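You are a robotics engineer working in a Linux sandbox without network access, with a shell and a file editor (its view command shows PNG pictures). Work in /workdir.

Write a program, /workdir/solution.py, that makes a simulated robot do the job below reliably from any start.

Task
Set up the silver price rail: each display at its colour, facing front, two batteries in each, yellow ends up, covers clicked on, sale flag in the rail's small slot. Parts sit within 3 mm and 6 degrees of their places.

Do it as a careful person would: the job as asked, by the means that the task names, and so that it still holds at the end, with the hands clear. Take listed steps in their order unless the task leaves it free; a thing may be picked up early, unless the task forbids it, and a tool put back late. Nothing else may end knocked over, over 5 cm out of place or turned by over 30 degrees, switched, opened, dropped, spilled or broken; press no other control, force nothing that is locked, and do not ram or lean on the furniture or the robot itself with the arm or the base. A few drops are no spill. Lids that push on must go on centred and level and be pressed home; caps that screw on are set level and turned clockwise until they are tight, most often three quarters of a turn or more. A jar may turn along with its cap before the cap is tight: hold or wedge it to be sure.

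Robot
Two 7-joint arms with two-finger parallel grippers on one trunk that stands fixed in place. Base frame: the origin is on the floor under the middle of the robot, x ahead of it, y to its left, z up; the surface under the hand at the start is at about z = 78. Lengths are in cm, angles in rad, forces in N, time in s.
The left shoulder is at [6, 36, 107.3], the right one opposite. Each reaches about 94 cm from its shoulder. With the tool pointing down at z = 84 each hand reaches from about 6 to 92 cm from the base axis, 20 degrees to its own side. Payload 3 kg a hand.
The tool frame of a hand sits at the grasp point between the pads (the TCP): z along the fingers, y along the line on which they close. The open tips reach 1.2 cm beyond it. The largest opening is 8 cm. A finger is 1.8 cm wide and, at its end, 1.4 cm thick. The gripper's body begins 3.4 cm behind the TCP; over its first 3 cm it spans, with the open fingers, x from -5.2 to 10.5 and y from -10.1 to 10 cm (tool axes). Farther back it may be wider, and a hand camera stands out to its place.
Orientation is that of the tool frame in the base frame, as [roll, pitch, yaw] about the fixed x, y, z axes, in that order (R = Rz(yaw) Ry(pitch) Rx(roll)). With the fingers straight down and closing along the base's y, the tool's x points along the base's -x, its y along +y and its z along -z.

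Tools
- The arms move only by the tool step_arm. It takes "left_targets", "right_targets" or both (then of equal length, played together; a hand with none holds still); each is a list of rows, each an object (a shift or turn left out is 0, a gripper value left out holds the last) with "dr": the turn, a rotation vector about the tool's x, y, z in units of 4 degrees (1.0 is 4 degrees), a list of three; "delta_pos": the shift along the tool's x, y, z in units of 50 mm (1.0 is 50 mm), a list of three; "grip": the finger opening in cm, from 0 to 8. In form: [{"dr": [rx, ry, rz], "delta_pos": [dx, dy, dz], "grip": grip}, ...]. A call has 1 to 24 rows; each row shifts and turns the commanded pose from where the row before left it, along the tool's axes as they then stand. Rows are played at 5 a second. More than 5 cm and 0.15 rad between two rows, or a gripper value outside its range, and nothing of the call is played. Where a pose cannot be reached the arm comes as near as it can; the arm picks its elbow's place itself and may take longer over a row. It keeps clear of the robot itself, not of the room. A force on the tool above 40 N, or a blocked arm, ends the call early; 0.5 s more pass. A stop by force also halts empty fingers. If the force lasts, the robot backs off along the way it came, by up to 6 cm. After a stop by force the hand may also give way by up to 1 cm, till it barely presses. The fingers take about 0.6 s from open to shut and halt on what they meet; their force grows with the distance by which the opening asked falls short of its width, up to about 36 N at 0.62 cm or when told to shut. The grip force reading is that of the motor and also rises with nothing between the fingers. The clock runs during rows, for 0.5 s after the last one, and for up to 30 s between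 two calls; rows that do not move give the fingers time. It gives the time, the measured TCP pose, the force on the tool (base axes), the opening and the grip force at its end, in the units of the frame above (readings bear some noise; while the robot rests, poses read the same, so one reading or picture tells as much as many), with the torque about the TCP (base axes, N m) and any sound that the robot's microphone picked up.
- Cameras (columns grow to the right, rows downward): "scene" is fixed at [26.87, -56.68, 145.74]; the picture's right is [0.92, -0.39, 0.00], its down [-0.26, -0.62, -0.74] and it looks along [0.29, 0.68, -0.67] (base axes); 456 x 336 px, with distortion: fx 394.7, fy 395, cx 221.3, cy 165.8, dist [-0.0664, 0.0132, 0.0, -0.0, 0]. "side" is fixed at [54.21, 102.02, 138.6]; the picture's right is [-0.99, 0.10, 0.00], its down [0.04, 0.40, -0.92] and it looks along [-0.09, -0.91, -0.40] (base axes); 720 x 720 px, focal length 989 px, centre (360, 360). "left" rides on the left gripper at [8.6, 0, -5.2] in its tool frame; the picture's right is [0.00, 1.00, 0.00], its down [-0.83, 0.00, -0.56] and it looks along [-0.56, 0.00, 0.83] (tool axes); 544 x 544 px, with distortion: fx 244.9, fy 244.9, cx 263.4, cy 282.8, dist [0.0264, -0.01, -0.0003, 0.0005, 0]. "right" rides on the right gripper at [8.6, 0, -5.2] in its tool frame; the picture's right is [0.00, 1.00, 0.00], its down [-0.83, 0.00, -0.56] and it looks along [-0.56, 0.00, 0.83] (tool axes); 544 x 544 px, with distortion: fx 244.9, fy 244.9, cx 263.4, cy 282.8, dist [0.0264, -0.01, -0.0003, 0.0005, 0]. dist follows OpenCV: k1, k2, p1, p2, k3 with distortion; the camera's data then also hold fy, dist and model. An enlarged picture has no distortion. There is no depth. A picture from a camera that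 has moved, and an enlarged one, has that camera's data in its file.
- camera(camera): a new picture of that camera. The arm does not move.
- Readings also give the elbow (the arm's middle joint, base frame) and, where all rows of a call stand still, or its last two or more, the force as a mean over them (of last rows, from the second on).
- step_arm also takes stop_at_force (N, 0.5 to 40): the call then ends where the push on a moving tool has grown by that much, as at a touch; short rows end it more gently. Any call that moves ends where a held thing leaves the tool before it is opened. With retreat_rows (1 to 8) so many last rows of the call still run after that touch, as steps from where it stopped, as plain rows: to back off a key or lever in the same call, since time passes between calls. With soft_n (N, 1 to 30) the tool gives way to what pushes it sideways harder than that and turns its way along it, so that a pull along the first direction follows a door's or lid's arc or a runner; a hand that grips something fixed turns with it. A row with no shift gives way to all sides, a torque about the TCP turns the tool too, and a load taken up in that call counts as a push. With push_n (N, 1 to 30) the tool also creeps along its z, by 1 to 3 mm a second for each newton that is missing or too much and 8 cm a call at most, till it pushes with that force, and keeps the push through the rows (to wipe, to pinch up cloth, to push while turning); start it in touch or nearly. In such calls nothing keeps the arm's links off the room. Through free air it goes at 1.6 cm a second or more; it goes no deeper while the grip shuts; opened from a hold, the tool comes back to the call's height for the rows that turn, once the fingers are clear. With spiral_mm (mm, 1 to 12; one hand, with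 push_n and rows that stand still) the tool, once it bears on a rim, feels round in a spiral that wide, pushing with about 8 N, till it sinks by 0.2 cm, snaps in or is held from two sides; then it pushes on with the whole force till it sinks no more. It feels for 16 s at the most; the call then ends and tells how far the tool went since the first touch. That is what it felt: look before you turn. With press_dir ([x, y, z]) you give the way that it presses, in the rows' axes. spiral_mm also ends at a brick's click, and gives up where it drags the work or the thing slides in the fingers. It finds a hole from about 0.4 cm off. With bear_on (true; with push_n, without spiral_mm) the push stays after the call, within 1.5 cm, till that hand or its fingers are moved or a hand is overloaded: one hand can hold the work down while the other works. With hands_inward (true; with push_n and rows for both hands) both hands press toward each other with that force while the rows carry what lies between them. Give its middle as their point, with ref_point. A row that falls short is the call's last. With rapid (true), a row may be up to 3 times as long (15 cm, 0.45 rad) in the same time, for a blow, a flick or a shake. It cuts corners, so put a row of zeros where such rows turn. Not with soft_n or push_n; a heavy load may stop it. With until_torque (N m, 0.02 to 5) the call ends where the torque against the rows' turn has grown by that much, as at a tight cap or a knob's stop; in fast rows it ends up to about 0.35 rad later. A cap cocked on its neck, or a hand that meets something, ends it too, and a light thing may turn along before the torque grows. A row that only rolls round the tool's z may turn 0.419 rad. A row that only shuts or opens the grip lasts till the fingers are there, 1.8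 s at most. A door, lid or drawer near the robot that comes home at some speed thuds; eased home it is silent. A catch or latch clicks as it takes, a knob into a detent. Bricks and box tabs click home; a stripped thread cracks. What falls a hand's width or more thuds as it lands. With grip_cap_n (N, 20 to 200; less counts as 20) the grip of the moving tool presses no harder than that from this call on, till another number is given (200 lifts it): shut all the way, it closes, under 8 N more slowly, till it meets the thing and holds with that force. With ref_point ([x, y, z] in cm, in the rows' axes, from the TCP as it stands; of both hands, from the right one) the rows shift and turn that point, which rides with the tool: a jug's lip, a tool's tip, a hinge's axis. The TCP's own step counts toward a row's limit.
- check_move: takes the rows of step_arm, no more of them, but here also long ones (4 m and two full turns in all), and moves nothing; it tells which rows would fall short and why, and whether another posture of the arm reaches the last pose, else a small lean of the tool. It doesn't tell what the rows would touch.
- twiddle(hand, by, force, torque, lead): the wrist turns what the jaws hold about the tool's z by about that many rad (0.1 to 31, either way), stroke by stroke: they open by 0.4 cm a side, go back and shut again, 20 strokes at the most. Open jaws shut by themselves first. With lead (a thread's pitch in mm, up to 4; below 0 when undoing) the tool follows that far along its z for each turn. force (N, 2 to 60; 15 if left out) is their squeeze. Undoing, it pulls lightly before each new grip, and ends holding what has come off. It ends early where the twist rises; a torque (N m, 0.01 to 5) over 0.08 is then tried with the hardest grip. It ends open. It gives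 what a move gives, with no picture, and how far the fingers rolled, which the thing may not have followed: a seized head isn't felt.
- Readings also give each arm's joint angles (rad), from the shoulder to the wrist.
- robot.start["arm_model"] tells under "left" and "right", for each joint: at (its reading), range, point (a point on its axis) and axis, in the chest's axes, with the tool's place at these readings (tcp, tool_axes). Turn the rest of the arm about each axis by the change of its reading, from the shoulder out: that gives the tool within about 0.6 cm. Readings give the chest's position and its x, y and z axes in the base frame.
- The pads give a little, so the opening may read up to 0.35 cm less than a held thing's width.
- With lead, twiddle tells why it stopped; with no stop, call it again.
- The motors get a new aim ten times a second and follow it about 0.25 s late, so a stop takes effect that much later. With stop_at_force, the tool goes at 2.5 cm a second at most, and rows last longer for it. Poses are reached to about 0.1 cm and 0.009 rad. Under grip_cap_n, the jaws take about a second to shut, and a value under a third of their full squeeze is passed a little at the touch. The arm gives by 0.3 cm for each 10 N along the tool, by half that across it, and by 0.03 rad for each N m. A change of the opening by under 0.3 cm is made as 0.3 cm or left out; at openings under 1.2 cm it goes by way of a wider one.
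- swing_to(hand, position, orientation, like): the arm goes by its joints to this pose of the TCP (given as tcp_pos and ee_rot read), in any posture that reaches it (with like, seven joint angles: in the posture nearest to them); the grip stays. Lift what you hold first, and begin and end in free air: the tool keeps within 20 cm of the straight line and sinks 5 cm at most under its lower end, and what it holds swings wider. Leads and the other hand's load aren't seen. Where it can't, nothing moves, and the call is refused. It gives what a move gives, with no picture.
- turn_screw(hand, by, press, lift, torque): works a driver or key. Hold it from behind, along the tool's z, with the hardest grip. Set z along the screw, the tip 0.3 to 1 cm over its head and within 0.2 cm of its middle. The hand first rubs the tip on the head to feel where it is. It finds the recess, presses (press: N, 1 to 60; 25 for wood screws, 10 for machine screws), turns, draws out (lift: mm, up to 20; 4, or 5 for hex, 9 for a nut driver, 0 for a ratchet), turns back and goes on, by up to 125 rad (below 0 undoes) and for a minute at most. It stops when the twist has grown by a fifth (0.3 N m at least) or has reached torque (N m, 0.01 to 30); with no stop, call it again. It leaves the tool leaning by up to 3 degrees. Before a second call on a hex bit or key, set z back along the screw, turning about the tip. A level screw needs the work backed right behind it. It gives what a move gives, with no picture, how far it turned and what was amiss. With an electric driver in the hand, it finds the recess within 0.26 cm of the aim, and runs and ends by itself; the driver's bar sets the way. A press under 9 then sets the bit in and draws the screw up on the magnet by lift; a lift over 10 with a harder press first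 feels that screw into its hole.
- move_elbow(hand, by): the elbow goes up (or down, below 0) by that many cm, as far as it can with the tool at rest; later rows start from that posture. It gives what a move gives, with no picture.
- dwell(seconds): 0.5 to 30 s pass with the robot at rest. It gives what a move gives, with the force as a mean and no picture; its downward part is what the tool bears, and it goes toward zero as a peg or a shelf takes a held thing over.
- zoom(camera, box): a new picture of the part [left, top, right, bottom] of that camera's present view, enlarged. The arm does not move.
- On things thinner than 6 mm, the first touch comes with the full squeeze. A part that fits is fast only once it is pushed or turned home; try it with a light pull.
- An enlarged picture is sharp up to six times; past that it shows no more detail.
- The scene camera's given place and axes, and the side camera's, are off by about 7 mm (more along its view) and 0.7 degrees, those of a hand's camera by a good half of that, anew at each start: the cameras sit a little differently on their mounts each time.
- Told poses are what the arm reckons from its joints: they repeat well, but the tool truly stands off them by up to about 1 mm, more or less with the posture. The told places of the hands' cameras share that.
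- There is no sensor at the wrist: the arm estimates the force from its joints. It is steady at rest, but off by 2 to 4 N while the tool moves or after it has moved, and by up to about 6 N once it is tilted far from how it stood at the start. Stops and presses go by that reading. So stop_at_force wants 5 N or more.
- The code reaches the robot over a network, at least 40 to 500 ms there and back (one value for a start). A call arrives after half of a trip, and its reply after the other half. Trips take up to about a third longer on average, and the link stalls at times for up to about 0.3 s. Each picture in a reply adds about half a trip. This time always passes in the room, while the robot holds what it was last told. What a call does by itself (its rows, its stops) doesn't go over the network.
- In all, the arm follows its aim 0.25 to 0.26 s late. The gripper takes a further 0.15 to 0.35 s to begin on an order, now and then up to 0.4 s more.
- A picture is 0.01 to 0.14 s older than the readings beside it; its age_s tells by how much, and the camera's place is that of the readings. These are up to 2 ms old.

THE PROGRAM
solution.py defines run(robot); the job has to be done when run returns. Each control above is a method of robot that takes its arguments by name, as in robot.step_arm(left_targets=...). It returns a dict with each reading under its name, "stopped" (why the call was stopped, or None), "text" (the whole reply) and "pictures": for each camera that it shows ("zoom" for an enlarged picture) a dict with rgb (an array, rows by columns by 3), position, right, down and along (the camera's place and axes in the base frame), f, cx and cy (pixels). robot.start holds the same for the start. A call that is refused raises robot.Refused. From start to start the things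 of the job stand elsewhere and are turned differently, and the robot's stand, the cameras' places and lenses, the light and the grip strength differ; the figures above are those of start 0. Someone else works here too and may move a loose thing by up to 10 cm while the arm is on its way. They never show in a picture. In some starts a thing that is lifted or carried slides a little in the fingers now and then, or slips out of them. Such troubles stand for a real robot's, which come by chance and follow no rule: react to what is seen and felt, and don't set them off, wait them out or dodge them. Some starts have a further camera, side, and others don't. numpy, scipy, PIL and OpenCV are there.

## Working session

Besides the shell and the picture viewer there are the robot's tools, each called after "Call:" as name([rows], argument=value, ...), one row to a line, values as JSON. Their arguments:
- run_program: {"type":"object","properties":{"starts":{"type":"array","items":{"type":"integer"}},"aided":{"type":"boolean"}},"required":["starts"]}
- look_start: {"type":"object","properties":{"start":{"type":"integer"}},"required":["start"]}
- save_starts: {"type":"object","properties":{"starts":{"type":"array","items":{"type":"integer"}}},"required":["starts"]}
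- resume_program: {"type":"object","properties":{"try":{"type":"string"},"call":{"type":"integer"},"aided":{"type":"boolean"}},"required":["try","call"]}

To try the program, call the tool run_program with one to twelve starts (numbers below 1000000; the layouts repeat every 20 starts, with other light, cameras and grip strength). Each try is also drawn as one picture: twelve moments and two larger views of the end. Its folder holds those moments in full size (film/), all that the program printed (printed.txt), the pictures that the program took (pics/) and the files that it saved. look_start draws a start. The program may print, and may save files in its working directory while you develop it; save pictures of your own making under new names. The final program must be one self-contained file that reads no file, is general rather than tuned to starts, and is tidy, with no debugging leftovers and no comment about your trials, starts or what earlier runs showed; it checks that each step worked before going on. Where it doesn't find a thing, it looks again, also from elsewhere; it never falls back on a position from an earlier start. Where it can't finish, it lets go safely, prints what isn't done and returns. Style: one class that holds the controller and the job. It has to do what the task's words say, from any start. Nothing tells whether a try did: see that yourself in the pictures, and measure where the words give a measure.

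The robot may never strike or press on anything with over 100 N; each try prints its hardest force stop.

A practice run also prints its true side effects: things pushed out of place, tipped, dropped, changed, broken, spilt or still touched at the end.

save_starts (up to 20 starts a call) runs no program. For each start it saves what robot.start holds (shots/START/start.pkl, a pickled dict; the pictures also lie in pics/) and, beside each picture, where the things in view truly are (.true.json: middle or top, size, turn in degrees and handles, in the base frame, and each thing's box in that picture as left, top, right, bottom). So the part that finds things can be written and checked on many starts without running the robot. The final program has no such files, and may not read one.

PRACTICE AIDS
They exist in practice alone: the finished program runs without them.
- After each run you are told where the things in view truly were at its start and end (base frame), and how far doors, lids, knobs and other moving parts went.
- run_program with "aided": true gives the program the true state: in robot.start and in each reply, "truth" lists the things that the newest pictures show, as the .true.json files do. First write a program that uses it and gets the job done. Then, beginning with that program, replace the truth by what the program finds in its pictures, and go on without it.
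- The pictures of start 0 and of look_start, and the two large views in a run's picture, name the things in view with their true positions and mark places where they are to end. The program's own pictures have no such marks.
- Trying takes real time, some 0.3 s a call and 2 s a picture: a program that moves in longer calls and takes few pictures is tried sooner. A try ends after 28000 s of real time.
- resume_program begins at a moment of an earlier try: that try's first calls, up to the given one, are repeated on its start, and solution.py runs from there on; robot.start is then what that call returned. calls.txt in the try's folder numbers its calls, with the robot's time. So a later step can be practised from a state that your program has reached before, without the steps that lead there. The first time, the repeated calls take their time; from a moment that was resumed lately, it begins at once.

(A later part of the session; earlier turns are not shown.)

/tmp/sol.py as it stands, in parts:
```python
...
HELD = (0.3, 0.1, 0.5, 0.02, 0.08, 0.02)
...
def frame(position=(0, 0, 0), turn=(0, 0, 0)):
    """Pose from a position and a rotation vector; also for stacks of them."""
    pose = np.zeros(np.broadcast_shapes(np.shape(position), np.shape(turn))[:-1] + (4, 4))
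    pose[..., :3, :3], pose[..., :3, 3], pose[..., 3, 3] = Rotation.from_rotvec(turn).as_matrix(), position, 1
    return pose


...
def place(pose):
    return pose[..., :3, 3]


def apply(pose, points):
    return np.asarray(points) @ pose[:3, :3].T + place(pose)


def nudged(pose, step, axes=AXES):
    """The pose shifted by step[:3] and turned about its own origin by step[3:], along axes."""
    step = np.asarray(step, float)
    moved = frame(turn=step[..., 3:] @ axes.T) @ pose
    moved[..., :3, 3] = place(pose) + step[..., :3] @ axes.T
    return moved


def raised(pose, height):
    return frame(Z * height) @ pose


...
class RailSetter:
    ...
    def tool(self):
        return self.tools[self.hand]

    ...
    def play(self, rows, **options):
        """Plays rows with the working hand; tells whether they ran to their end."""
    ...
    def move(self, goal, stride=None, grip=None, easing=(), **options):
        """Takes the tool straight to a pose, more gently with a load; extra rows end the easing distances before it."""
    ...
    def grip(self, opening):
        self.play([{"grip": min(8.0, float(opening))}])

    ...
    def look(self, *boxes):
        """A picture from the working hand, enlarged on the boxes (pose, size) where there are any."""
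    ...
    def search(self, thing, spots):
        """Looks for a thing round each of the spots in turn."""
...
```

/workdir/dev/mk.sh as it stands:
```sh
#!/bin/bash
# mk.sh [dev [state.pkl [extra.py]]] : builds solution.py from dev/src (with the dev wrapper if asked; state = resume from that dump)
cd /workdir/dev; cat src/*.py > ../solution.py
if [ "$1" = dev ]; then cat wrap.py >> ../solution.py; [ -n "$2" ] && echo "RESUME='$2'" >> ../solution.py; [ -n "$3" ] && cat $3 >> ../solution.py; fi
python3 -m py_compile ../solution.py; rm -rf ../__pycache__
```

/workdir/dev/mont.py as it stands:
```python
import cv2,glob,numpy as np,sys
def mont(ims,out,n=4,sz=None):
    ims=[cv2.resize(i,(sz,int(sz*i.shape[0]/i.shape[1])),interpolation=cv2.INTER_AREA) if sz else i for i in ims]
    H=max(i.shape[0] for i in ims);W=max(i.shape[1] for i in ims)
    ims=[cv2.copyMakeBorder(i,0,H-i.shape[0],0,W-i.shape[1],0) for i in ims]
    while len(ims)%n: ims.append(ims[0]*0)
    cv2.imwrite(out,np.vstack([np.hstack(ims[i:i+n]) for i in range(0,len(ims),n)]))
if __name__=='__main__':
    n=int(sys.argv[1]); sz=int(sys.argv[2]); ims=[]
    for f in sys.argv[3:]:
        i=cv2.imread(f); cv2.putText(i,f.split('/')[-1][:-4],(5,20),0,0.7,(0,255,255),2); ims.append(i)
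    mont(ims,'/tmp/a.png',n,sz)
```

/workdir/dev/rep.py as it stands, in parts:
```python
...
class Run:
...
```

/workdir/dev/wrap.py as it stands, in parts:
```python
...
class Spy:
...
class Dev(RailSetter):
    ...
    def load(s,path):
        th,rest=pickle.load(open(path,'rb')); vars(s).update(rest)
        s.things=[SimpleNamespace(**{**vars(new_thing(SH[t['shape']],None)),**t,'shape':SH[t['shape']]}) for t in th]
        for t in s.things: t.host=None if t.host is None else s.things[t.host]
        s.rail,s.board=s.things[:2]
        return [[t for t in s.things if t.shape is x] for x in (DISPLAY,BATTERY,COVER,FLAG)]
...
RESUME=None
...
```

View /tmp/a.png

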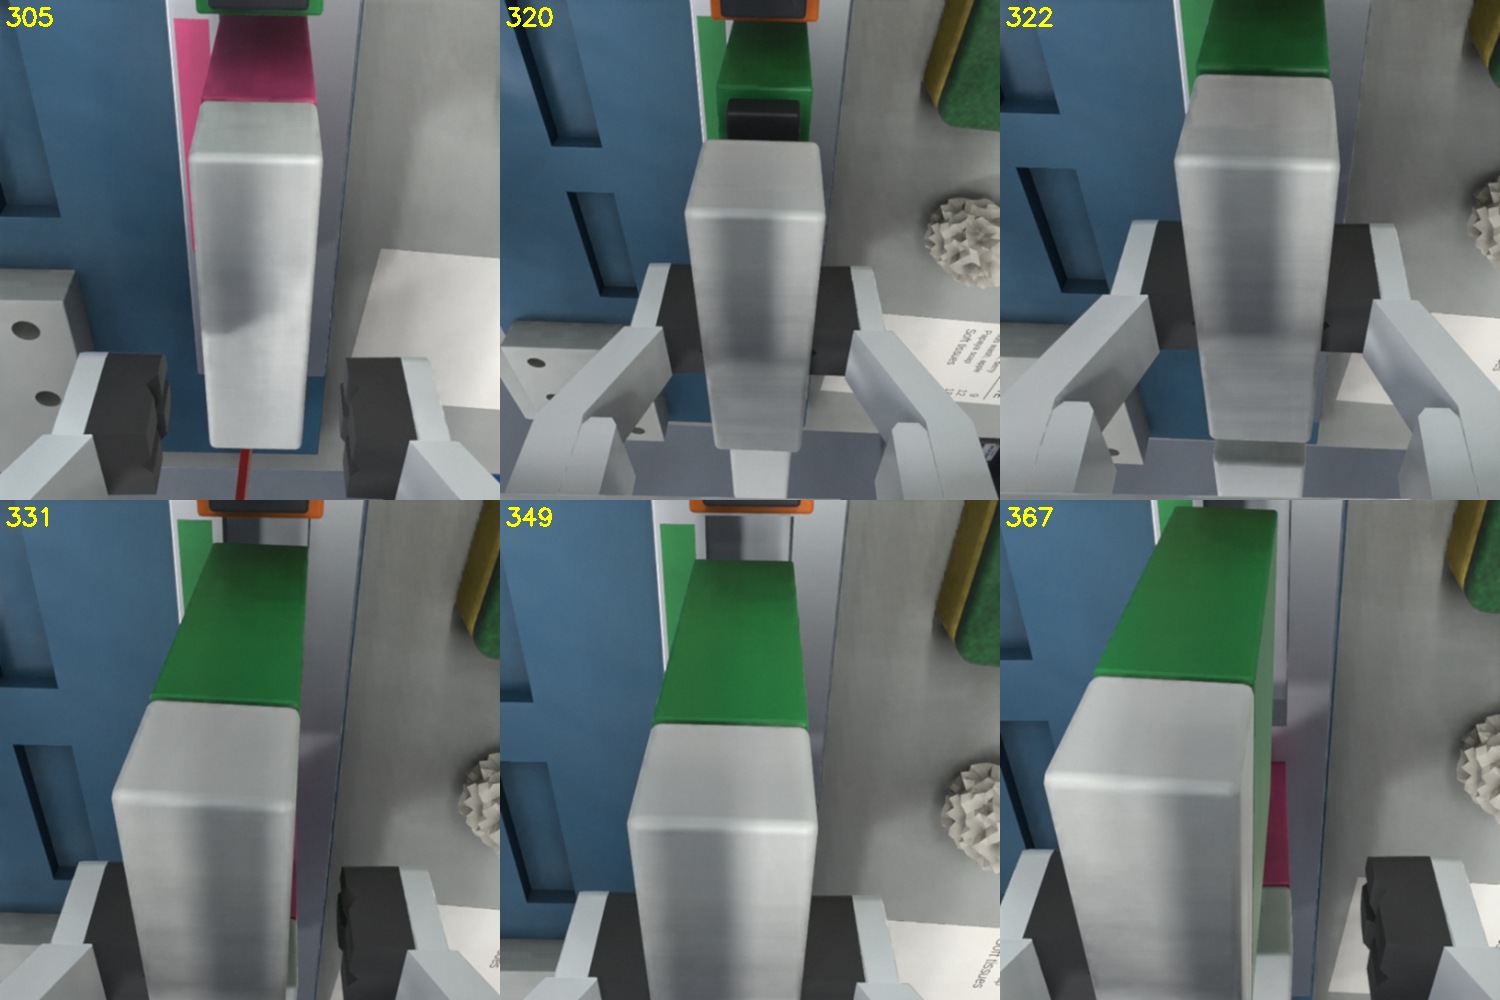

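```bash
cd /workdir/runs; for d in 031_start* 021_start* 020_start0; do python3 - $d <<'EOF'
import sys,re
d=sys.argv[1]; L=open(d+'/log.txt').read().split('\n'); out=[]
for i,l in enumerate(L):
    if l.startswith('FIT cover'):
        w=None
        for m in L[i+1:i+14]:
            if 'cover HELD' in m:
                out.append(f"w{w} {m[m.rfind('['):]}"); break
            x=re.search(r' w ([\d.]+)',m)
            if x: w=x.group(1)
print(d,*out[:3])
EOF
done
```

```text
031_start10 w2.17 [-0.02 -0.12  0.42] w2.2 [-0.02 -0.1   0.46] w2.2 [-0.01 -0.12  0.41]
031_start11 w2.19 [0.   0.03 0.5 ] w2.19 [0.01 0.02 0.48] w2.19 [-0.05  0.03  0.43]
031_start12 w2.2 [-0.02 -0.1   0.45] w2.15 [ 0.01 -0.11  0.47] w2.15 [ 0.   -0.1   0.47]
031_start13 w2.21 [-0.   -0.07  0.49] w2.21 [-0.08 -0.06  0.47] w2.21 [-0.03 -0.07  0.45]
031_start14 w2.21 [-0.03 -0.07  0.45] w2.16 [-0.01 -0.09  0.36] w2.16 [-0.01 -0.1   0.38]
031_start15
031_start16 w2.21 [0.03 0.04 0.43] w2.21 [-0.07  0.03  0.48] w2.21 [-0.03  0.03  0.48]
031_start17 w2.2 [ 0.05 -0.07  0.46] w2.2 [-0.01 -0.07  0.43] w2.2 [-0.04 -0.06  0.5 ]
031_start2 w2.15 [0.03 0.07 0.54] w2.12 [0.04 0.06 0.57] w2.12 [0.06 0.06 0.56]
031_start4 w2.19 [ 0.02 -0.09  0.29] w2.18 [ 0.94 -0.09  0.51] w2.19 [ 3.02 -0.08  0.39]
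031_start7 w2.18 [-0.04 -0.1   0.46] w2.18 [ 0.06 -0.09  0.49] w2.18 [0.03 0.   0.52]
031_start8
021_start14
021_start3 w2.21 [0.04 0.05 0.49] w2.21 [-0.01  0.05  0.44] w2.21 [-0.02  0.05  0.48]
021_start7
021_start8
020_start0
```

```bash
cd /workdir/dev; python3 - <<'EOF'
from rep import *
from mont import mont
R=Run('031_start14'); ims=[]
for n,v in enumerate(R.V):
    if v['call'] in (305,331,367,314,309,369):
        im=cv2.imread(R.files[n]); ims.append(cv2.resize(np.clip((im/255.)**0.55*255,0,255).astype(np.uint8),(660,660),interpolation=cv2.INTER_CUBIC))
mont(ims,'/tmp/a.png',3)
EOF
```

```text
(no output)
```

View /tmp/a.png

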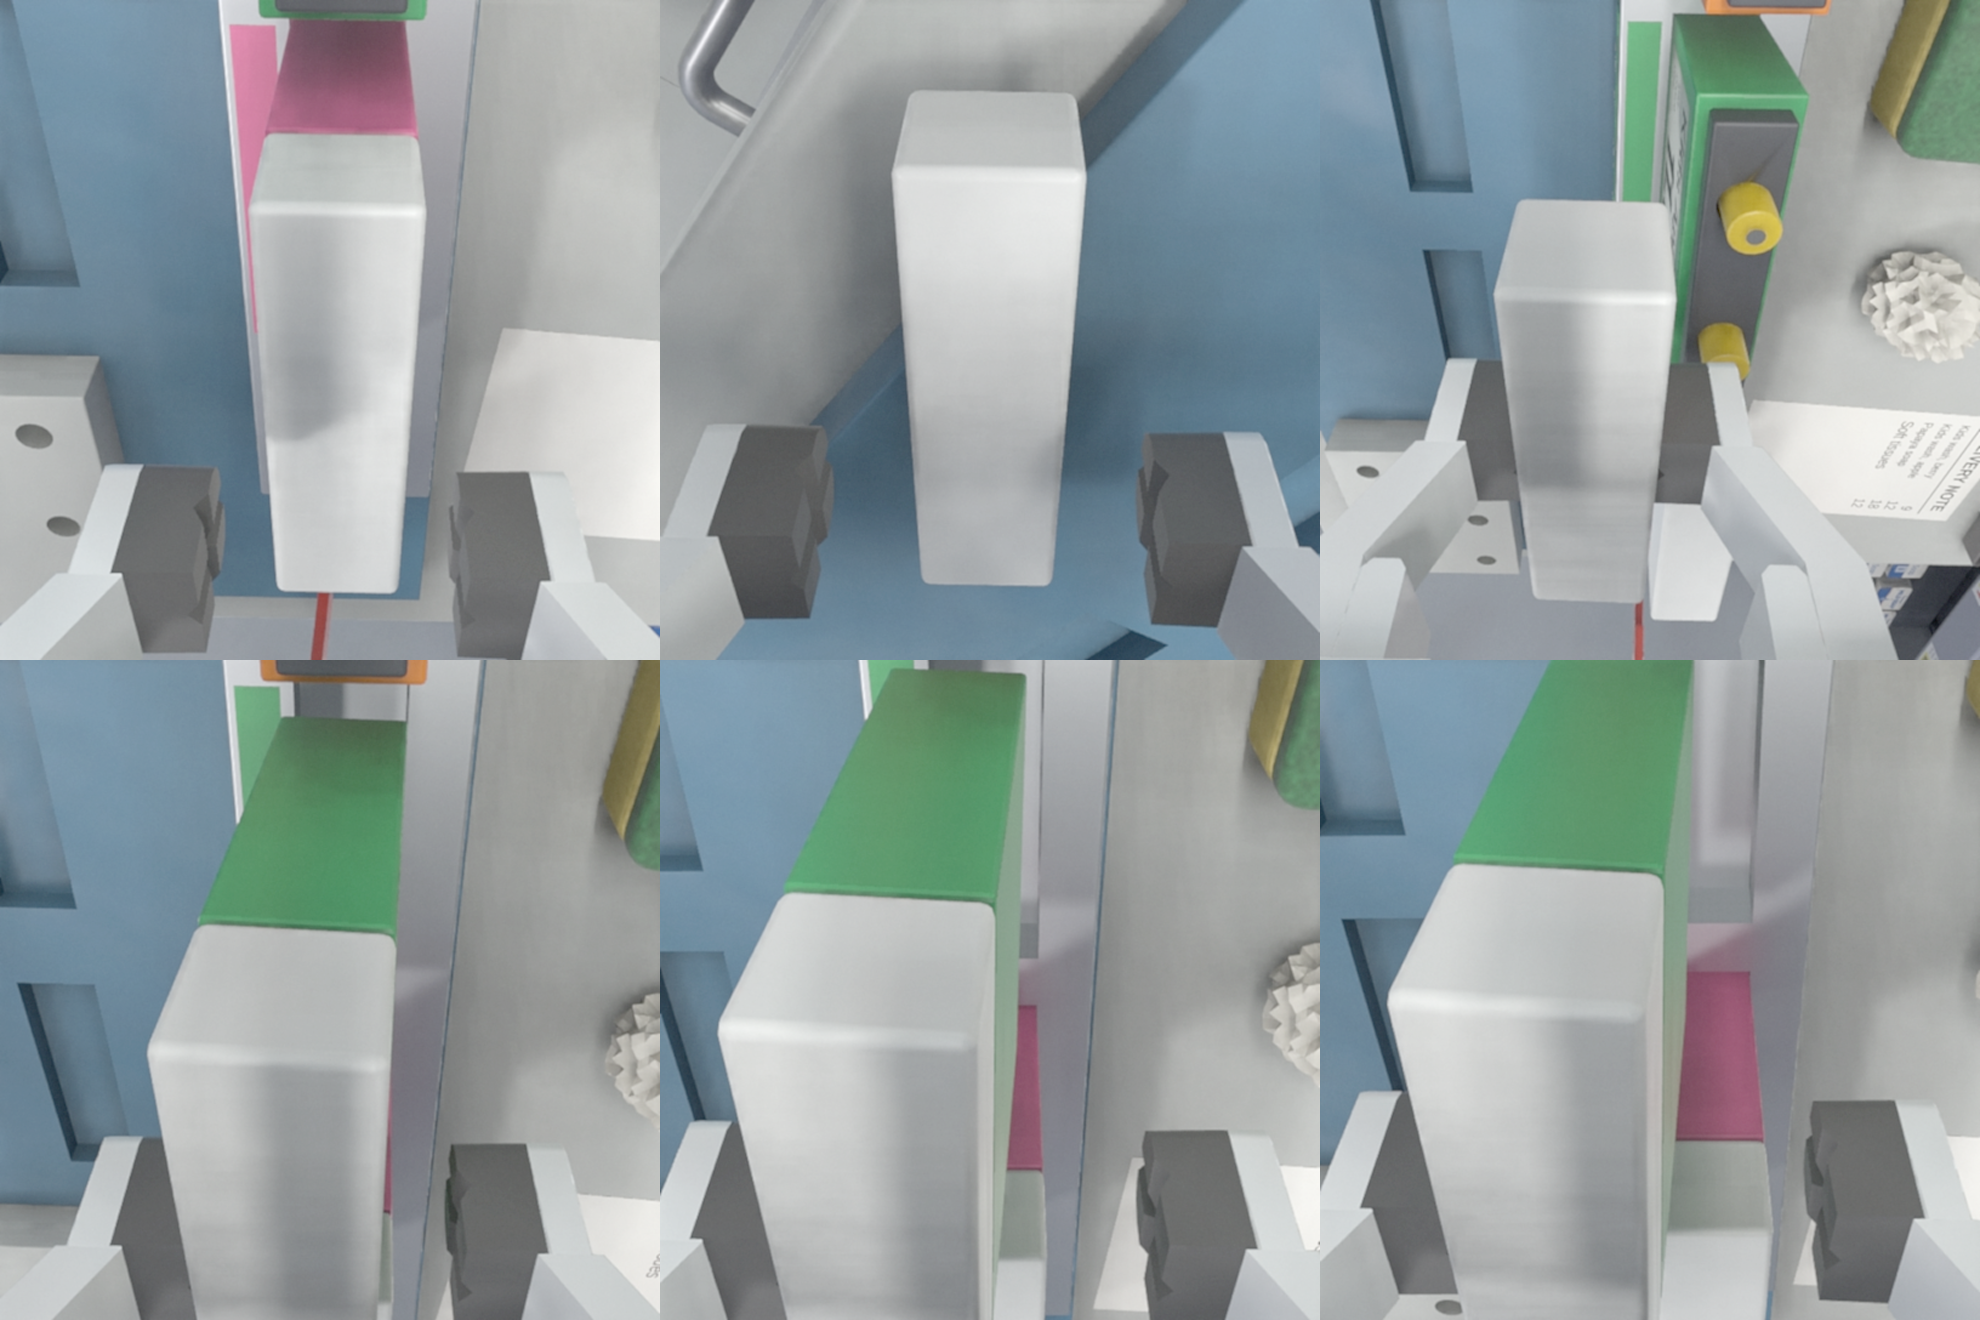

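```bash
cd /workdir/dev; cat > x3.py <<'EOF'
def run(robot):
    s=Dev(Spy(robot)); s.load(RESUME); s.hand='left'
    def tell(tag):
        s.look(); print(tag,place(s.tool),s.opening,[(t['name'][:13],t['centre'],t['tilt']) for t in s.robot.truth if t['name'] in('battery cover','price display') and abs(t['centre'][1]-8.2)<3])
    tell('start'); s.grip(3.2); tell('open'); s.move(raised(s.tool,1.0)); tell('up1')
EOF
./mk.sh dev /workdir/runs/031_start14/state_305.pkl x3.py
```

```text
(no output)
```

Call:
resume_program(try="031_start14", call=322, aided=true)

```text
start 14: the program ran to its end; ended at 536 s after 5 calls; force stops 0; side effects: wj hood0 is still touched; picture: runs/032_start14/film.png
truly, at the start (base frame, cm): price display middle [63.5, 9.1, 82.0], turned -90.0 degrees; battery middle [63.0, -11.0, 81.9], turned -90.0 degrees; battery middle [63.0, -15.5, 81.9], turned -90.0 degrees; price display middle [63.5, -2.3, 82.0], turned -90.0 degrees; battery middle [63.0, -20.0, 81.9], turned -90.0 degrees; battery middle [58.0, -11.0, 81.9], turned -90.0 degrees; price display middle [63.5, 20.5, 82.0], turned -90.0 degrees; battery middle [58.0, -15.5, 81.9], turned -90.0 degrees; battery middle [58.0, -20.0, 81.9], turned -90.0 degrees; sale flag middle [71.8, -18.5, 83.6], turned -90.0 degrees; battery cover middle [55.6, 7.8, 80.4], turned -55.0 degrees; battery cover middle [57.5, -2.3, 80.4], turned -90.0 degrees; battery cover middle [57.5, 20.5, 80.4], turned -90.0 degrees; parts board middle [65.3, 1.5, 79.6], turned -90.0 degrees; price rail middle [72.5, 6.0, 80.9], turned -90.0 degrees
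truly, at the end (base frame, cm): price display middle [72.5, 18.5, 84.4], turned -90.0 degrees; battery middle [72.5, 16.5, 86.6], turned -90.0 degrees; battery middle [72.5, 6.6, 86.6], turned 147.0 degrees; price display middle [72.5, 8.5, 84.4], turned -90.0 degrees; battery middle [72.5, -3.5, 86.6], turned -90.0 degrees; battery middle [72.6, 20.4, 86.6], turned -49.0 degrees; price display middle [72.5, -1.5, 84.4], turned -90.0 degrees; battery middle [72.5, 10.5, 86.6], turned -46.0 degrees; battery middle [72.6, 0.5, 86.6], turned -90.0 degrees; sale flag middle [71.7, -18.5, 83.6], turned -90.0 degrees; battery cover middle [72.0, 8.5, 89.3], turned -90.0 degrees; battery cover middle [72.5, -1.5, 88.2], turned -90.0 degrees; battery cover middle [57.5, 20.5, 80.4], turned -90.0 degrees; price rail middle [72.5, 6.0, 80.9], turned -90.0 degrees; sponge middle [84.0, 10.5, 79.6]; parts board middle [65.3, 1.5, 79.6], turned -90.0 degrees
truly, parts that move: right bench drawer slides from 0 (shut) to 380 (open) mm: 0 at the start, 0 to 0 on the way, 0 at the end
start [72.65  8.53 88.56] 2.16 [('price display', [72.5, 8.5, 84.4], 0), ('battery cover', [72.6, 8.5, 88.3], 0)]
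open [72.66  8.54 88.58] 3.25 [('price display', [72.3, 8.5, 84.5], 4), ('battery cover', [72.1, 8.5, 88.4], 3)]
up1 [72.62  8.55 89.5 ] 3.25 [('price display', [72.5, 8.5, 84.4], 1), ('battery cover', [72.0, 8.5, 89.3], 3)]
```

Call:
resume_program(try="031_start14", call=311, aided=true)

```text
start 14: the program ran to its end; ended at 519 s after 5 calls; force stops 0; side effects: wj hood0 is still touched; picture: runs/033_start14/film.png
truly, at the start (base frame, cm): price display middle [63.5, 9.1, 82.0], turned -90.0 degrees; battery middle [63.0, -11.0, 81.9], turned -90.0 degrees; battery middle [63.0, -15.5, 81.9], turned -90.0 degrees; price display middle [63.5, -2.3, 82.0], turned -90.0 degrees; battery middle [63.0, -20.0, 81.9], turned -90.0 degrees; battery middle [58.0, -11.0, 81.9], turned -90.0 degrees; price display middle [63.5, 20.5, 82.0], turned -90.0 degrees; battery middle [58.0, -15.5, 81.9], turned -90.0 degrees; battery middle [58.0, -20.0, 81.9], turned -90.0 degrees; sale flag middle [71.8, -18.5, 83.6], turned -90.0 degrees; battery cover middle [55.6, 7.8, 80.4], turned -55.0 degrees; battery cover middle [57.5, -2.3, 80.4], turned -90.0 degrees; battery cover middle [57.5, 20.5, 80.4], turned -90.0 degrees; parts board middle [65.3, 1.5, 79.6], turned -90.0 degrees; price rail middle [72.5, 6.0, 80.9], turned -90.0 degrees
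truly, at the end (base frame, cm): price display middle [72.5, 18.5, 84.4], turned -90.0 degrees; battery middle [72.5, 16.5, 86.6], turned -90.0 degrees; battery middle [72.5, 6.6, 86.6], turned 145.0 degrees; price display middle [72.5, 8.5, 84.4], turned -90.0 degrees; battery middle [72.5, -3.5, 86.6], turned -90.0 degrees; battery middle [72.6, 20.4, 86.6], turned -49.0 degrees; price display middle [72.5, -1.5, 84.4], turned -90.0 degrees; battery middle [72.6, 10.5, 86.6], turned -46.0 degrees; battery middle [72.6, 0.5, 86.6], turned -90.0 degrees; sale flag middle [71.7, -18.5, 83.6], turned -90.0 degrees; battery cover middle [55.1, 7.5, 81.6], turned -55.0 degrees; battery cover middle [72.5, -1.5, 88.2], turned -90.0 degrees; battery cover middle [57.5, 20.5, 80.4], turned -90.0 degrees; parts board middle [65.3, 1.5, 79.6], turned -90.0 degrees; price rail middle [72.5, 6.0, 80.9], turned -90.0 degrees; right bench drawer middle [69.7, 7.6, 63.7], slid to 0.0 (shut 0.0, open 38.0)
truly, parts that move: right bench drawer slides from 0 (shut) to 380 (open) mm: 0 at the start, 0 to 0 on the way, 0 at the end
start [55.61  7.74 80.71] 2.16 [('price display', [72.5, 8.5, 84.4], 0), ('battery cover', [55.5, 7.7, 80.5], 1)]
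open [55.61  7.74 80.71] 3.25 [('price display', [72.5, 8.5, 84.4], 0), ('battery cover', [55.1, 7.4, 80.5], 4)]
up1 [55.62  7.75 81.71] 3.25 [('price display', [72.5, 8.5, 84.4], 0), ('battery cover', [55.1, 7.5, 81.6], 4)]
```

```bash
cd /workdir/dev; cat > x3.py <<'EOF'
def run(robot):
    s=Dev(Spy(robot)); s.load(RESUME); s.hand='left'
    def cov():
        s.look(); return min((t for t in s.robot.truth if t['name']=='battery cover'),key=lambda t:norm(t['centre']-place(s.tool)))
    home=s.tool.copy(); rng=np.random.default_rng(1)
    def shut(mode):
        if mode=='cap': s.play([{'grip':0.0}],grip_cap_n=20)
        elif mode=='fast': s.play([{'grip':0.0}],grip_cap_n=200)
        elif mode=='near': s.play([{'grip':2.5}],grip_cap_n=200); s.play([{'grip':0.0}])
        elif mode=='w': s.play([{'grip':1.9}],grip_cap_n=200)
    for mode in ['cap']*4+['w']*4+['near']*4+['fast']*12:
        shut(mode); w=s.opening; f=s.reply['left_grasp_force']; a=cov(); s.grip(4.2); b=cov()
        stuck=norm(np.subtract(a['centre'],b['centre']))>0.35
        print(mode,w,f,a['centre'],b['centre'],b['tilt'],'STUCK' if stuck else '')
        if stuck: break
        s.move(nudged(home,np.r_[rng.normal(size=3)*(0.05,0.08,0.04),0,0,0],home[:3,:3]))
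EOF
./mk.sh dev /workdir/runs/031_start14/state_305.pkl x3.py
```

```text
(no output)
```

Call:
resume_program(try="031_start14", call=310, aided=true)

```text
start 14: the program ran to its end; ended at 543 s after 34 calls; force stops 0; side effects: wj hood0 is still touched; picture: runs/034_start14/film.png
truly, at the start (base frame, cm): price display middle [63.5, 9.1, 82.0], turned -90.0 degrees; battery middle [63.0, -11.0, 81.9], turned -90.0 degrees; battery middle [63.0, -15.5, 81.9], turned -90.0 degrees; price display middle [63.5, -2.3, 82.0], turned -90.0 degrees; battery middle [63.0, -20.0, 81.9], turned -90.0 degrees; battery middle [58.0, -11.0, 81.9], turned -90.0 degrees; price display middle [63.5, 20.5, 82.0], turned -90.0 degrees; battery middle [58.0, -15.5, 81.9], turned -90.0 degrees; battery middle [58.0, -20.0, 81.9], turned -90.0 degrees; sale flag middle [71.8, -18.5, 83.6], turned -90.0 degrees; battery cover middle [55.6, 7.8, 80.4], turned -55.0 degrees; battery cover middle [57.5, -2.3, 80.4], turned -90.0 degrees; battery cover middle [57.5, 20.5, 80.4], turned -90.0 degrees; parts board middle [65.3, 1.5, 79.6], turned -90.0 degrees; price rail middle [72.5, 6.0, 80.9], turned -90.0 degrees
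truly, at the end (base frame, cm): price display middle [72.5, 18.5, 84.4], turned -90.0 degrees; battery middle [72.5, 16.5, 86.6], turned -90.0 degrees; battery middle [72.5, 6.6, 86.6], turned 145.0 degrees; price display middle [72.5, 8.5, 84.4], turned -90.0 degrees; battery middle [72.5, -3.5, 86.6], turned -90.0 degrees; battery middle [72.6, 20.4, 86.6], turned -49.0 degrees; price display middle [72.5, -1.5, 84.4], turned -90.0 degrees; battery middle [72.6, 10.5, 86.6], turned -46.0 degrees; battery middle [72.6, 0.5, 86.6], turned -90.0 degrees; sale flag middle [71.6, -18.5, 83.6], turned -90.0 degrees; battery cover middle [54.8, 7.6, 80.4], turned -56.0 degrees; battery cover middle [72.5, -1.5, 88.2], turned -90.0 degrees; battery cover middle [57.5, 20.5, 80.4], turned -90.0 degrees; parts board middle [65.3, 1.5, 79.6], turned -90.0 degrees; price rail middle [72.5, 6.0, 80.9], turned -90.0 degrees; right bench drawer middle [69.7, 7.6, 63.7], slid to 0.0 (shut 0.0, open 38.0)
truly, parts that move: right bench drawer slides from 0 (shut) to 380 (open) mm: 0 at the start, 0 to 0 on the way, 0 at the end
cap 2.21 18.9 [55.5, 7.7, 80.4] [55.5, 7.7, 80.4] 0 
cap 2.21 20.2 [55.6, 7.8, 80.4] [55.6, 7.8, 80.4] 0 
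cap 2.21 19.5 [55.6, 7.7, 80.4] [55.6, 7.7, 80.4] 0 
cap 2.21 19.1 [55.5, 7.7, 80.4] [55.5, 7.7, 80.4] 0 
w 2.21 19.8 [55.6, 7.8, 80.4] [55.6, 7.8, 80.4] 0 
w 2.21 20.1 [55.5, 7.7, 80.4] [55.5, 7.7, 80.4] 0 
w 2.27 27.3 [55.6, 7.7, 80.8] [54.8, 7.6, 80.4] 26 STUCK
```

```bash
cd /workdir/dev; python3 - <<'EOF'
import glob,cv2,numpy as np,os
from mont import mont
f=sorted(glob.glob('/workdir/runs/034_start14/pics/*.png'),key=lambda p:int(os.path.basename(p).split('_')[0]))[-4:]
mont([cv2.resize(np.clip((cv2.imread(p)[120:400,130:410]/255.)**0.6*255,0,255).astype(np.uint8),(500,500),interpolation=cv2.INTER_CUBIC) for p in f],'/tmp/a.png',4)
EOF
cut -c1-120 /workdir/runs/034_start14/log.txt | tail -12
```

```text
  step 15 l 1 [55.57, 7.74, 80.67] F [-0.6, -0.5, -0.8] w 4.2 q [-0.3  0.8  0.8  2.1 -0.9  0.7  0.1]  
  step 16 l 1 [55.57, 7.74, 80.67] F [-0.7, -0.4, -0.7] w 2.21 q [-0.3  0.8  0.8  2.1 -0.9  0.7  0.1]  
  step 18 l 1 [55.57, 7.74, 80.67] F [-0.7, -0.4, -0.6] w 4.2 q [-0.3  0.8  0.8  2.1 -0.9  0.7  0.1]  
  step 20 l 1 [55.63, 7.84, 80.63] F [1.5, 0.0, 0.3] w 4.2 q [-0.3  0.8  0.8  2.1 -0.9  0.7  0.1]  
  step 21 l 1 [55.62, 7.84, 80.64] F [2.0, 1.2, 1.8] w 2.21 q [-0.3  0.8  0.8  2.1 -0.9  0.7  0.1]  
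  step 23 l 1 [55.62, 7.83, 80.64] F [1.7, 0.4, -0.6] w 4.2 q [-0.3  0.8  0.8  2.1 -0.9  0.7  0.1]  
  step 25 l 1 [55.56, 7.7, 80.66] F [0.2, 1.1, -0.9] w 4.2 q [-0.3  0.8  0.8  2.1 -0.9  0.7  0.1]  
  step 26 l 1 [55.56, 7.69, 80.66] F [0.0, 1.3, -0.9] w 2.21 q [-0.3  0.8  0.8  2.1 -0.9  0.7  0.1]  
  step 28 l 1 [55.56, 7.7, 80.67] F [0.1, 1.4, -1.0] w 4.2 q [-0.3  0.8  0.8  2.1 -0.9  0.7  0.1]  
  step 30 l 1 [55.56, 7.69, 80.67] F [0.0, 1.3, -1.0] w 4.2 q [-0.3  0.8  0.8  2.1 -0.9  0.7  0.1]  
  step 31 l 1 [55.62, 7.78, 80.66] F [0.4, 0.9, -0.5] w 2.27 q [-0.3  0.8  0.8  2.1 -0.9  0.7  0.1]  
  step 33 l 1 [55.62, 7.77, 80.66] F [0.3, 1.0, -0.5] w 4.17 q [-0.3  0.8  0.8  2.1 -0.9  0.7  0.1]  
```

View /tmp/a.png

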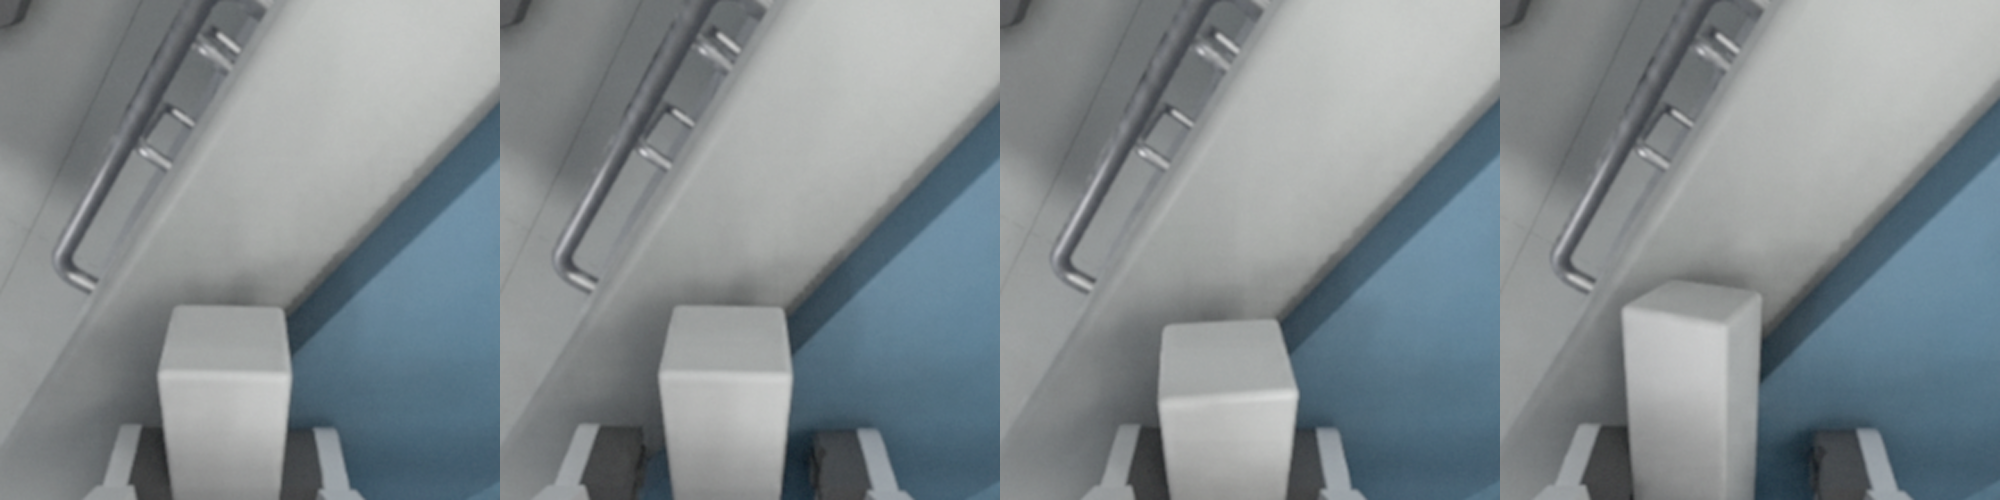

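```bash
cd /workdir/dev; cat > x3.py <<'EOF'
def run(robot):
    s=Dev(Spy(robot)); s.load(RESUME); s.hand='left'
    def cov():
        s.robot.zoom(camera='left',box=[200,200,340,340]); return min((t for t in s.robot.truth if t['name']=='battery cover'),key=lambda t:norm(t['centre']-place(s.tool)))
    home=s.tool.copy(); rng=np.random.default_rng(1)
    def shut(mode):
        if mode=='cap': s.play([{'grip':0.0}],grip_cap_n=20)
        elif mode=='fast': s.play([{'grip':0.0}],grip_cap_n=200)
        elif mode=='steps': s.play([{'grip':float(g)} for g in (3.2,2.9,2.6,2.3,2.0,0)],grip_cap_n=200)
    for mode,up,n in PLAN:
        out=[]
        for i in range(n):
            s.move(nudged(home,np.r_[rng.normal()*0.05,(-1)**i*rng.uniform(0.05,0.15),-up+rng.normal()*0.04,0,0,0],home[:3,:3]))
            shut(mode); w=s.opening; s.grip(4.2); b=cov()
            d=apply(inv(s.tool),b['centre']); stuck=abs(d[1])>0.5 or b['tilt']>2
            out.append(w)
            if stuck: break
        print(mode,up,len(out),'STUCK' if stuck else 'ok',min(out),max(out),out[-1],d,b['tilt'])
        if stuck:
            for tag,step in (('down',(0,0,0.3)),('up',(0,0,-1.3)),('down',(0,0,1.3)),('along',(1.5,0,0)),('up',(0,0,-1.3))):
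                s.move(s.tool@frame(step),stride=0.5); b=cov(); print(tag,apply(inv(s.tool),b['centre']),b['centre'],b['tilt'],s.reply['left_ft_force'])
            break
PLAN=[('cap',0,30),('steps',0,30),('fast',0.35,30),('fast',0,30)]
EOF
./mk.sh dev /workdir/runs/031_start14/state_305.pkl x3.py
```

```text
(no output)
```

Call:
resume_program(try="031_start14", call=310, aided=true)

```text
start 14: the program ran to its end; ended at 571 s after 58 calls; force stops 1, the hardest at 556 N; side effects: wj hood0 is still touched; picture: runs/035_start14/film.png
truly, at the start (base frame, cm): price display middle [63.5, 9.1, 82.0], turned -90.0 degrees; battery middle [63.0, -11.0, 81.9], turned -90.0 degrees; battery middle [63.0, -15.5, 81.9], turned -90.0 degrees; price display middle [63.5, -2.3, 82.0], turned -90.0 degrees; battery middle [63.0, -20.0, 81.9], turned -90.0 degrees; battery middle [58.0, -11.0, 81.9], turned -90.0 degrees; price display middle [63.5, 20.5, 82.0], turned -90.0 degrees; battery middle [58.0, -15.5, 81.9], turned -90.0 degrees; battery middle [58.0, -20.0, 81.9], turned -90.0 degrees; sale flag middle [71.8, -18.5, 83.6], turned -90.0 degrees; battery cover middle [55.6, 7.8, 80.4], turned -55.0 degrees; battery cover middle [57.5, -2.3, 80.4], turned -90.0 degrees; battery cover middle [57.5, 20.5, 80.4], turned -90.0 degrees; parts board middle [65.3, 1.5, 79.6], turned -90.0 degrees; price rail middle [72.5, 6.0, 80.9], turned -90.0 degrees
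truly, at the end (base frame, cm): price display middle [79.2, 18.0, 84.4], turned -96.0 degrees; battery middle [79.0, 16.0, 86.6], turned -96.0 degrees; battery middle [77.9, 6.1, 86.6], turned 140.0 degrees; price display middle [78.1, 8.0, 84.4], turned -96.0 degrees; battery middle [79.4, 19.9, 86.6], turned -56.0 degrees; price display middle [77.0, -1.9, 84.4], turned -96.0 degrees; battery middle [78.3, 10.0, 86.6], turned -53.0 degrees; sale flag middle [74.3, -19.9, 83.6], turned -104.0 degrees; battery cover middle [62.2, 11.4, 90.1], turned -53.0 degrees; battery cover middle [77.0, -1.9, 88.2], turned -96.0 degrees; battery cover middle [59.9, 21.7, 79.0], turned -91.0 degrees; parts board middle [72.1, 1.6, 79.6], turned -103.0 degrees; price rail middle [77.9, 5.5, 80.9], turned -96.0 degrees; right bench drawer middle [69.7, 7.6, 63.7], slid to 0.0 (shut 0.0, open 38.0); sponge middle [89.6, 3.5, 79.6]; crumpled paper middle [88.6, -5.1, 79.6]
truly, parts that move: right bench drawer slides from 0 (shut) to 380 (open) mm: 0 at the start, 0 to 0 on the way, 0 at the end
cap 0 12 STUCK 0.87 2.21 0.87 [-0.13  2.99  0.95] 7
down [-0.16  2.96  1.  ] [63.3, 10.2, 88.9] 7 [1.5, -0.8, -1.8]
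up [-0.1   3.    0.99] [63.1, 10.2, 90.2] 7 [1.0, 0.5, -2.0]
down [-0.13  2.97  0.99] [63.3, 10.2, 88.9] 7 [0.5, 0.0, 0.8]
along [-0.12  3.03  0.95] [62.5, 11.5, 88.8] 7 [0.6, 0.3, -1.2]
up [-0.07  2.96  0.94] [62.2, 11.4, 90.1] 7 [0.9, 0.6, -0.3]
```

```bash
cd /workdir/runs/035_start14; cut -c1-200 log.txt | sed 's/ q \[[^]]*\]//' | sed -n 18,42p
```

```text
  step 23 l 1 [55.56, 7.76, 80.67] F [0.1, -0.2, -1.4] w 4.2  
  step 25 l 1 [55.64, 7.71, 80.68] F [0.5, 0.3, -1.1] w 4.2  
  step 26 l 1 [55.64, 7.7, 80.67] F [0.6, 0.3, -1.0] w 2.21  
  step 27 l 1 [55.63, 7.7, 80.67] F [0.6, 0.3, -1.1] w 4.2  
  step 29 l 1 [55.55, 7.77, 80.66] F [0.6, 0.3, -0.8] w 4.2  
  step 30 l 1 [55.56, 7.77, 80.66] F [0.6, 0.3, -0.8] w 2.21  
  step 31 l 1 [55.56, 7.77, 80.66] F [0.5, 0.3, -0.8] w 4.2  
  step 33 l 1 [55.72, 7.66, 80.64] F [0.1, -0.4, -1.1] w 4.2  
  step 34 l 1 [55.72, 7.67, 80.65] F [0.0, -0.5, -1.0] w 2.21  
  step 35 l 1 [55.72, 7.67, 80.65] F [0.1, -0.4, -1.1] w 4.2  
  step 37 l 1 [55.59, 7.62, 80.75] F [0.1, -1.5, -0.4] w 4.2  
  step 38 l 1 [55.59, 7.62, 80.75] F [-0.1, -1.7, -0.4] w 2.21  
  step 39 l 1 [55.59, 7.62, 80.74] F [0.0, -1.6, -0.3] w 4.2  
  step 41 l 1 [55.56, 7.9, 80.73] F [0.1, 0.9, -0.9] w 4.2  
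  step 42 l 1 [55.6, 7.92, 80.7] F [0.9, 0.1, -0.1] w 2.21  
  step 43 l 1 [55.6, 7.92, 80.7] F [0.7, 0.3, -0.7] w 4.2  
  step 45 l 1 [55.44, 7.77, 80.64] F [-0.2, -0.1, 0.7] w 4.2  
  step 46 l 1 [60.66, 8.15, 89.6] F [3.3, -0.4, -2.4] w 0.87 ft hand): the force on the tool passed its limit a 
  step 47 l 1 [60.67, 8.53, 89.72] F [1.6, 0.0, -1.9] w 4.17  
  step 49 l 1 [60.67, 8.57, 89.36] F [1.5, -0.8, -1.8] w 4.17  
  step 51 l 3 [60.47, 8.5, 90.66] F [1.0, 0.5, -2.0] w 4.17  
  step 53 l 3 [60.68, 8.54, 89.36] F [0.5, 0.0, 0.8] w 4.17  
  step 55 l 3 [59.84, 9.8, 89.21] F [0.6, 0.3, -1.2] w 4.17  
  step 57 l 3 [59.63, 9.71, 90.52] F [0.9, 0.6, -0.3] w 4.17  
```

```bash
cd /workdir/dev; sed -i "s/^PLAN=.*/PLAN=[('fast',0.3,50),('cap',0.3,30),('fast',0.15,40)]/" x3.py; ./mk.sh dev /workdir/runs/031_start14/state_305.pkl x3.py
```

```text
(no output)
```

Call:
resume_program(try="031_start14", call=310, aided=true)

```text
start 14: the program ran to its end; ended at 996 s after 480 calls; force stops 0; side effects: none; picture: runs/036_start14/film.png
truly, at the start (base frame, cm): price display middle [63.5, 9.1, 82.0], turned -90.0 degrees; battery middle [63.0, -11.0, 81.9], turned -90.0 degrees; battery middle [63.0, -15.5, 81.9], turned -90.0 degrees; price display middle [63.5, -2.3, 82.0], turned -90.0 degrees; battery middle [63.0, -20.0, 81.9], turned -90.0 degrees; battery middle [58.0, -11.0, 81.9], turned -90.0 degrees; price display middle [63.5, 20.5, 82.0], turned -90.0 degrees; battery middle [58.0, -15.5, 81.9], turned -90.0 degrees; battery middle [58.0, -20.0, 81.9], turned -90.0 degrees; sale flag middle [71.8, -18.5, 83.6], turned -90.0 degrees; battery cover middle [55.6, 7.8, 80.4], turned -55.0 degrees; battery cover middle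 [57.5, -2.3, 80.4], turned -90.0 degrees; battery cover middle [57.5, 20.5, 80.4], turned -90.0 degrees; parts board middle [65.3, 1.5, 79.6], turned -90.0 degrees; price rail middle [72.5, 6.0, 80.9], turned -90.0 degrees
truly, at the end (base frame, cm): price display middle [72.5, 18.5, 84.4], turned -90.0 degrees; battery middle [72.5, 16.5, 86.6], turned -90.0 degrees; battery middle [72.5, 6.6, 86.6], turned 145.0 degrees; price display middle [72.5, 8.5, 84.4], turned -90.0 degrees; battery middle [72.6, 20.4, 86.6], turned -49.0 degrees; price display middle [72.5, -1.5, 84.4], turned -90.0 degrees; battery middle [72.6, 10.5, 86.6], turned -46.0 degrees; sale flag middle [71.6, -18.5, 83.6], turned -90.0 degrees; battery cover middle [55.5, 7.6, 80.4], turned -55.0 degrees; battery cover middle [72.5, -1.5, 88.2], turned -90.0 degrees; battery cover middle [57.5, 20.5, 80.4], turned -90.0 degrees; parts board middle [65.3, 1.5, 79.6], turned -90.0 degrees; price rail middle [72.5, 6.0, 80.9], turned -90.0 degrees; right bench drawer middle [69.7, 7.6, 63.7], slid to 0.0 (shut 0.0, open 38.0); sponge middle [84.0, 10.5, 79.6]; crumpled paper middle [83.1, -0.6, 79.6]
truly, parts that move: right bench drawer slides from 0 (shut) to 380 (open) mm: 0 at the start, 0 to 0 on the way, 0 at the end
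fast 0.3 50 ok 2.13 2.13 2.13 [ 0.1  -0.07  0.61] 0
cap 0.3 30 ok 2.16 2.21 2.16 [ 0.11 -0.01  0.59] 0
fast 0.15 40 ok 2.13 2.21 2.21 [-0.15 -0.05  0.44] 0
```

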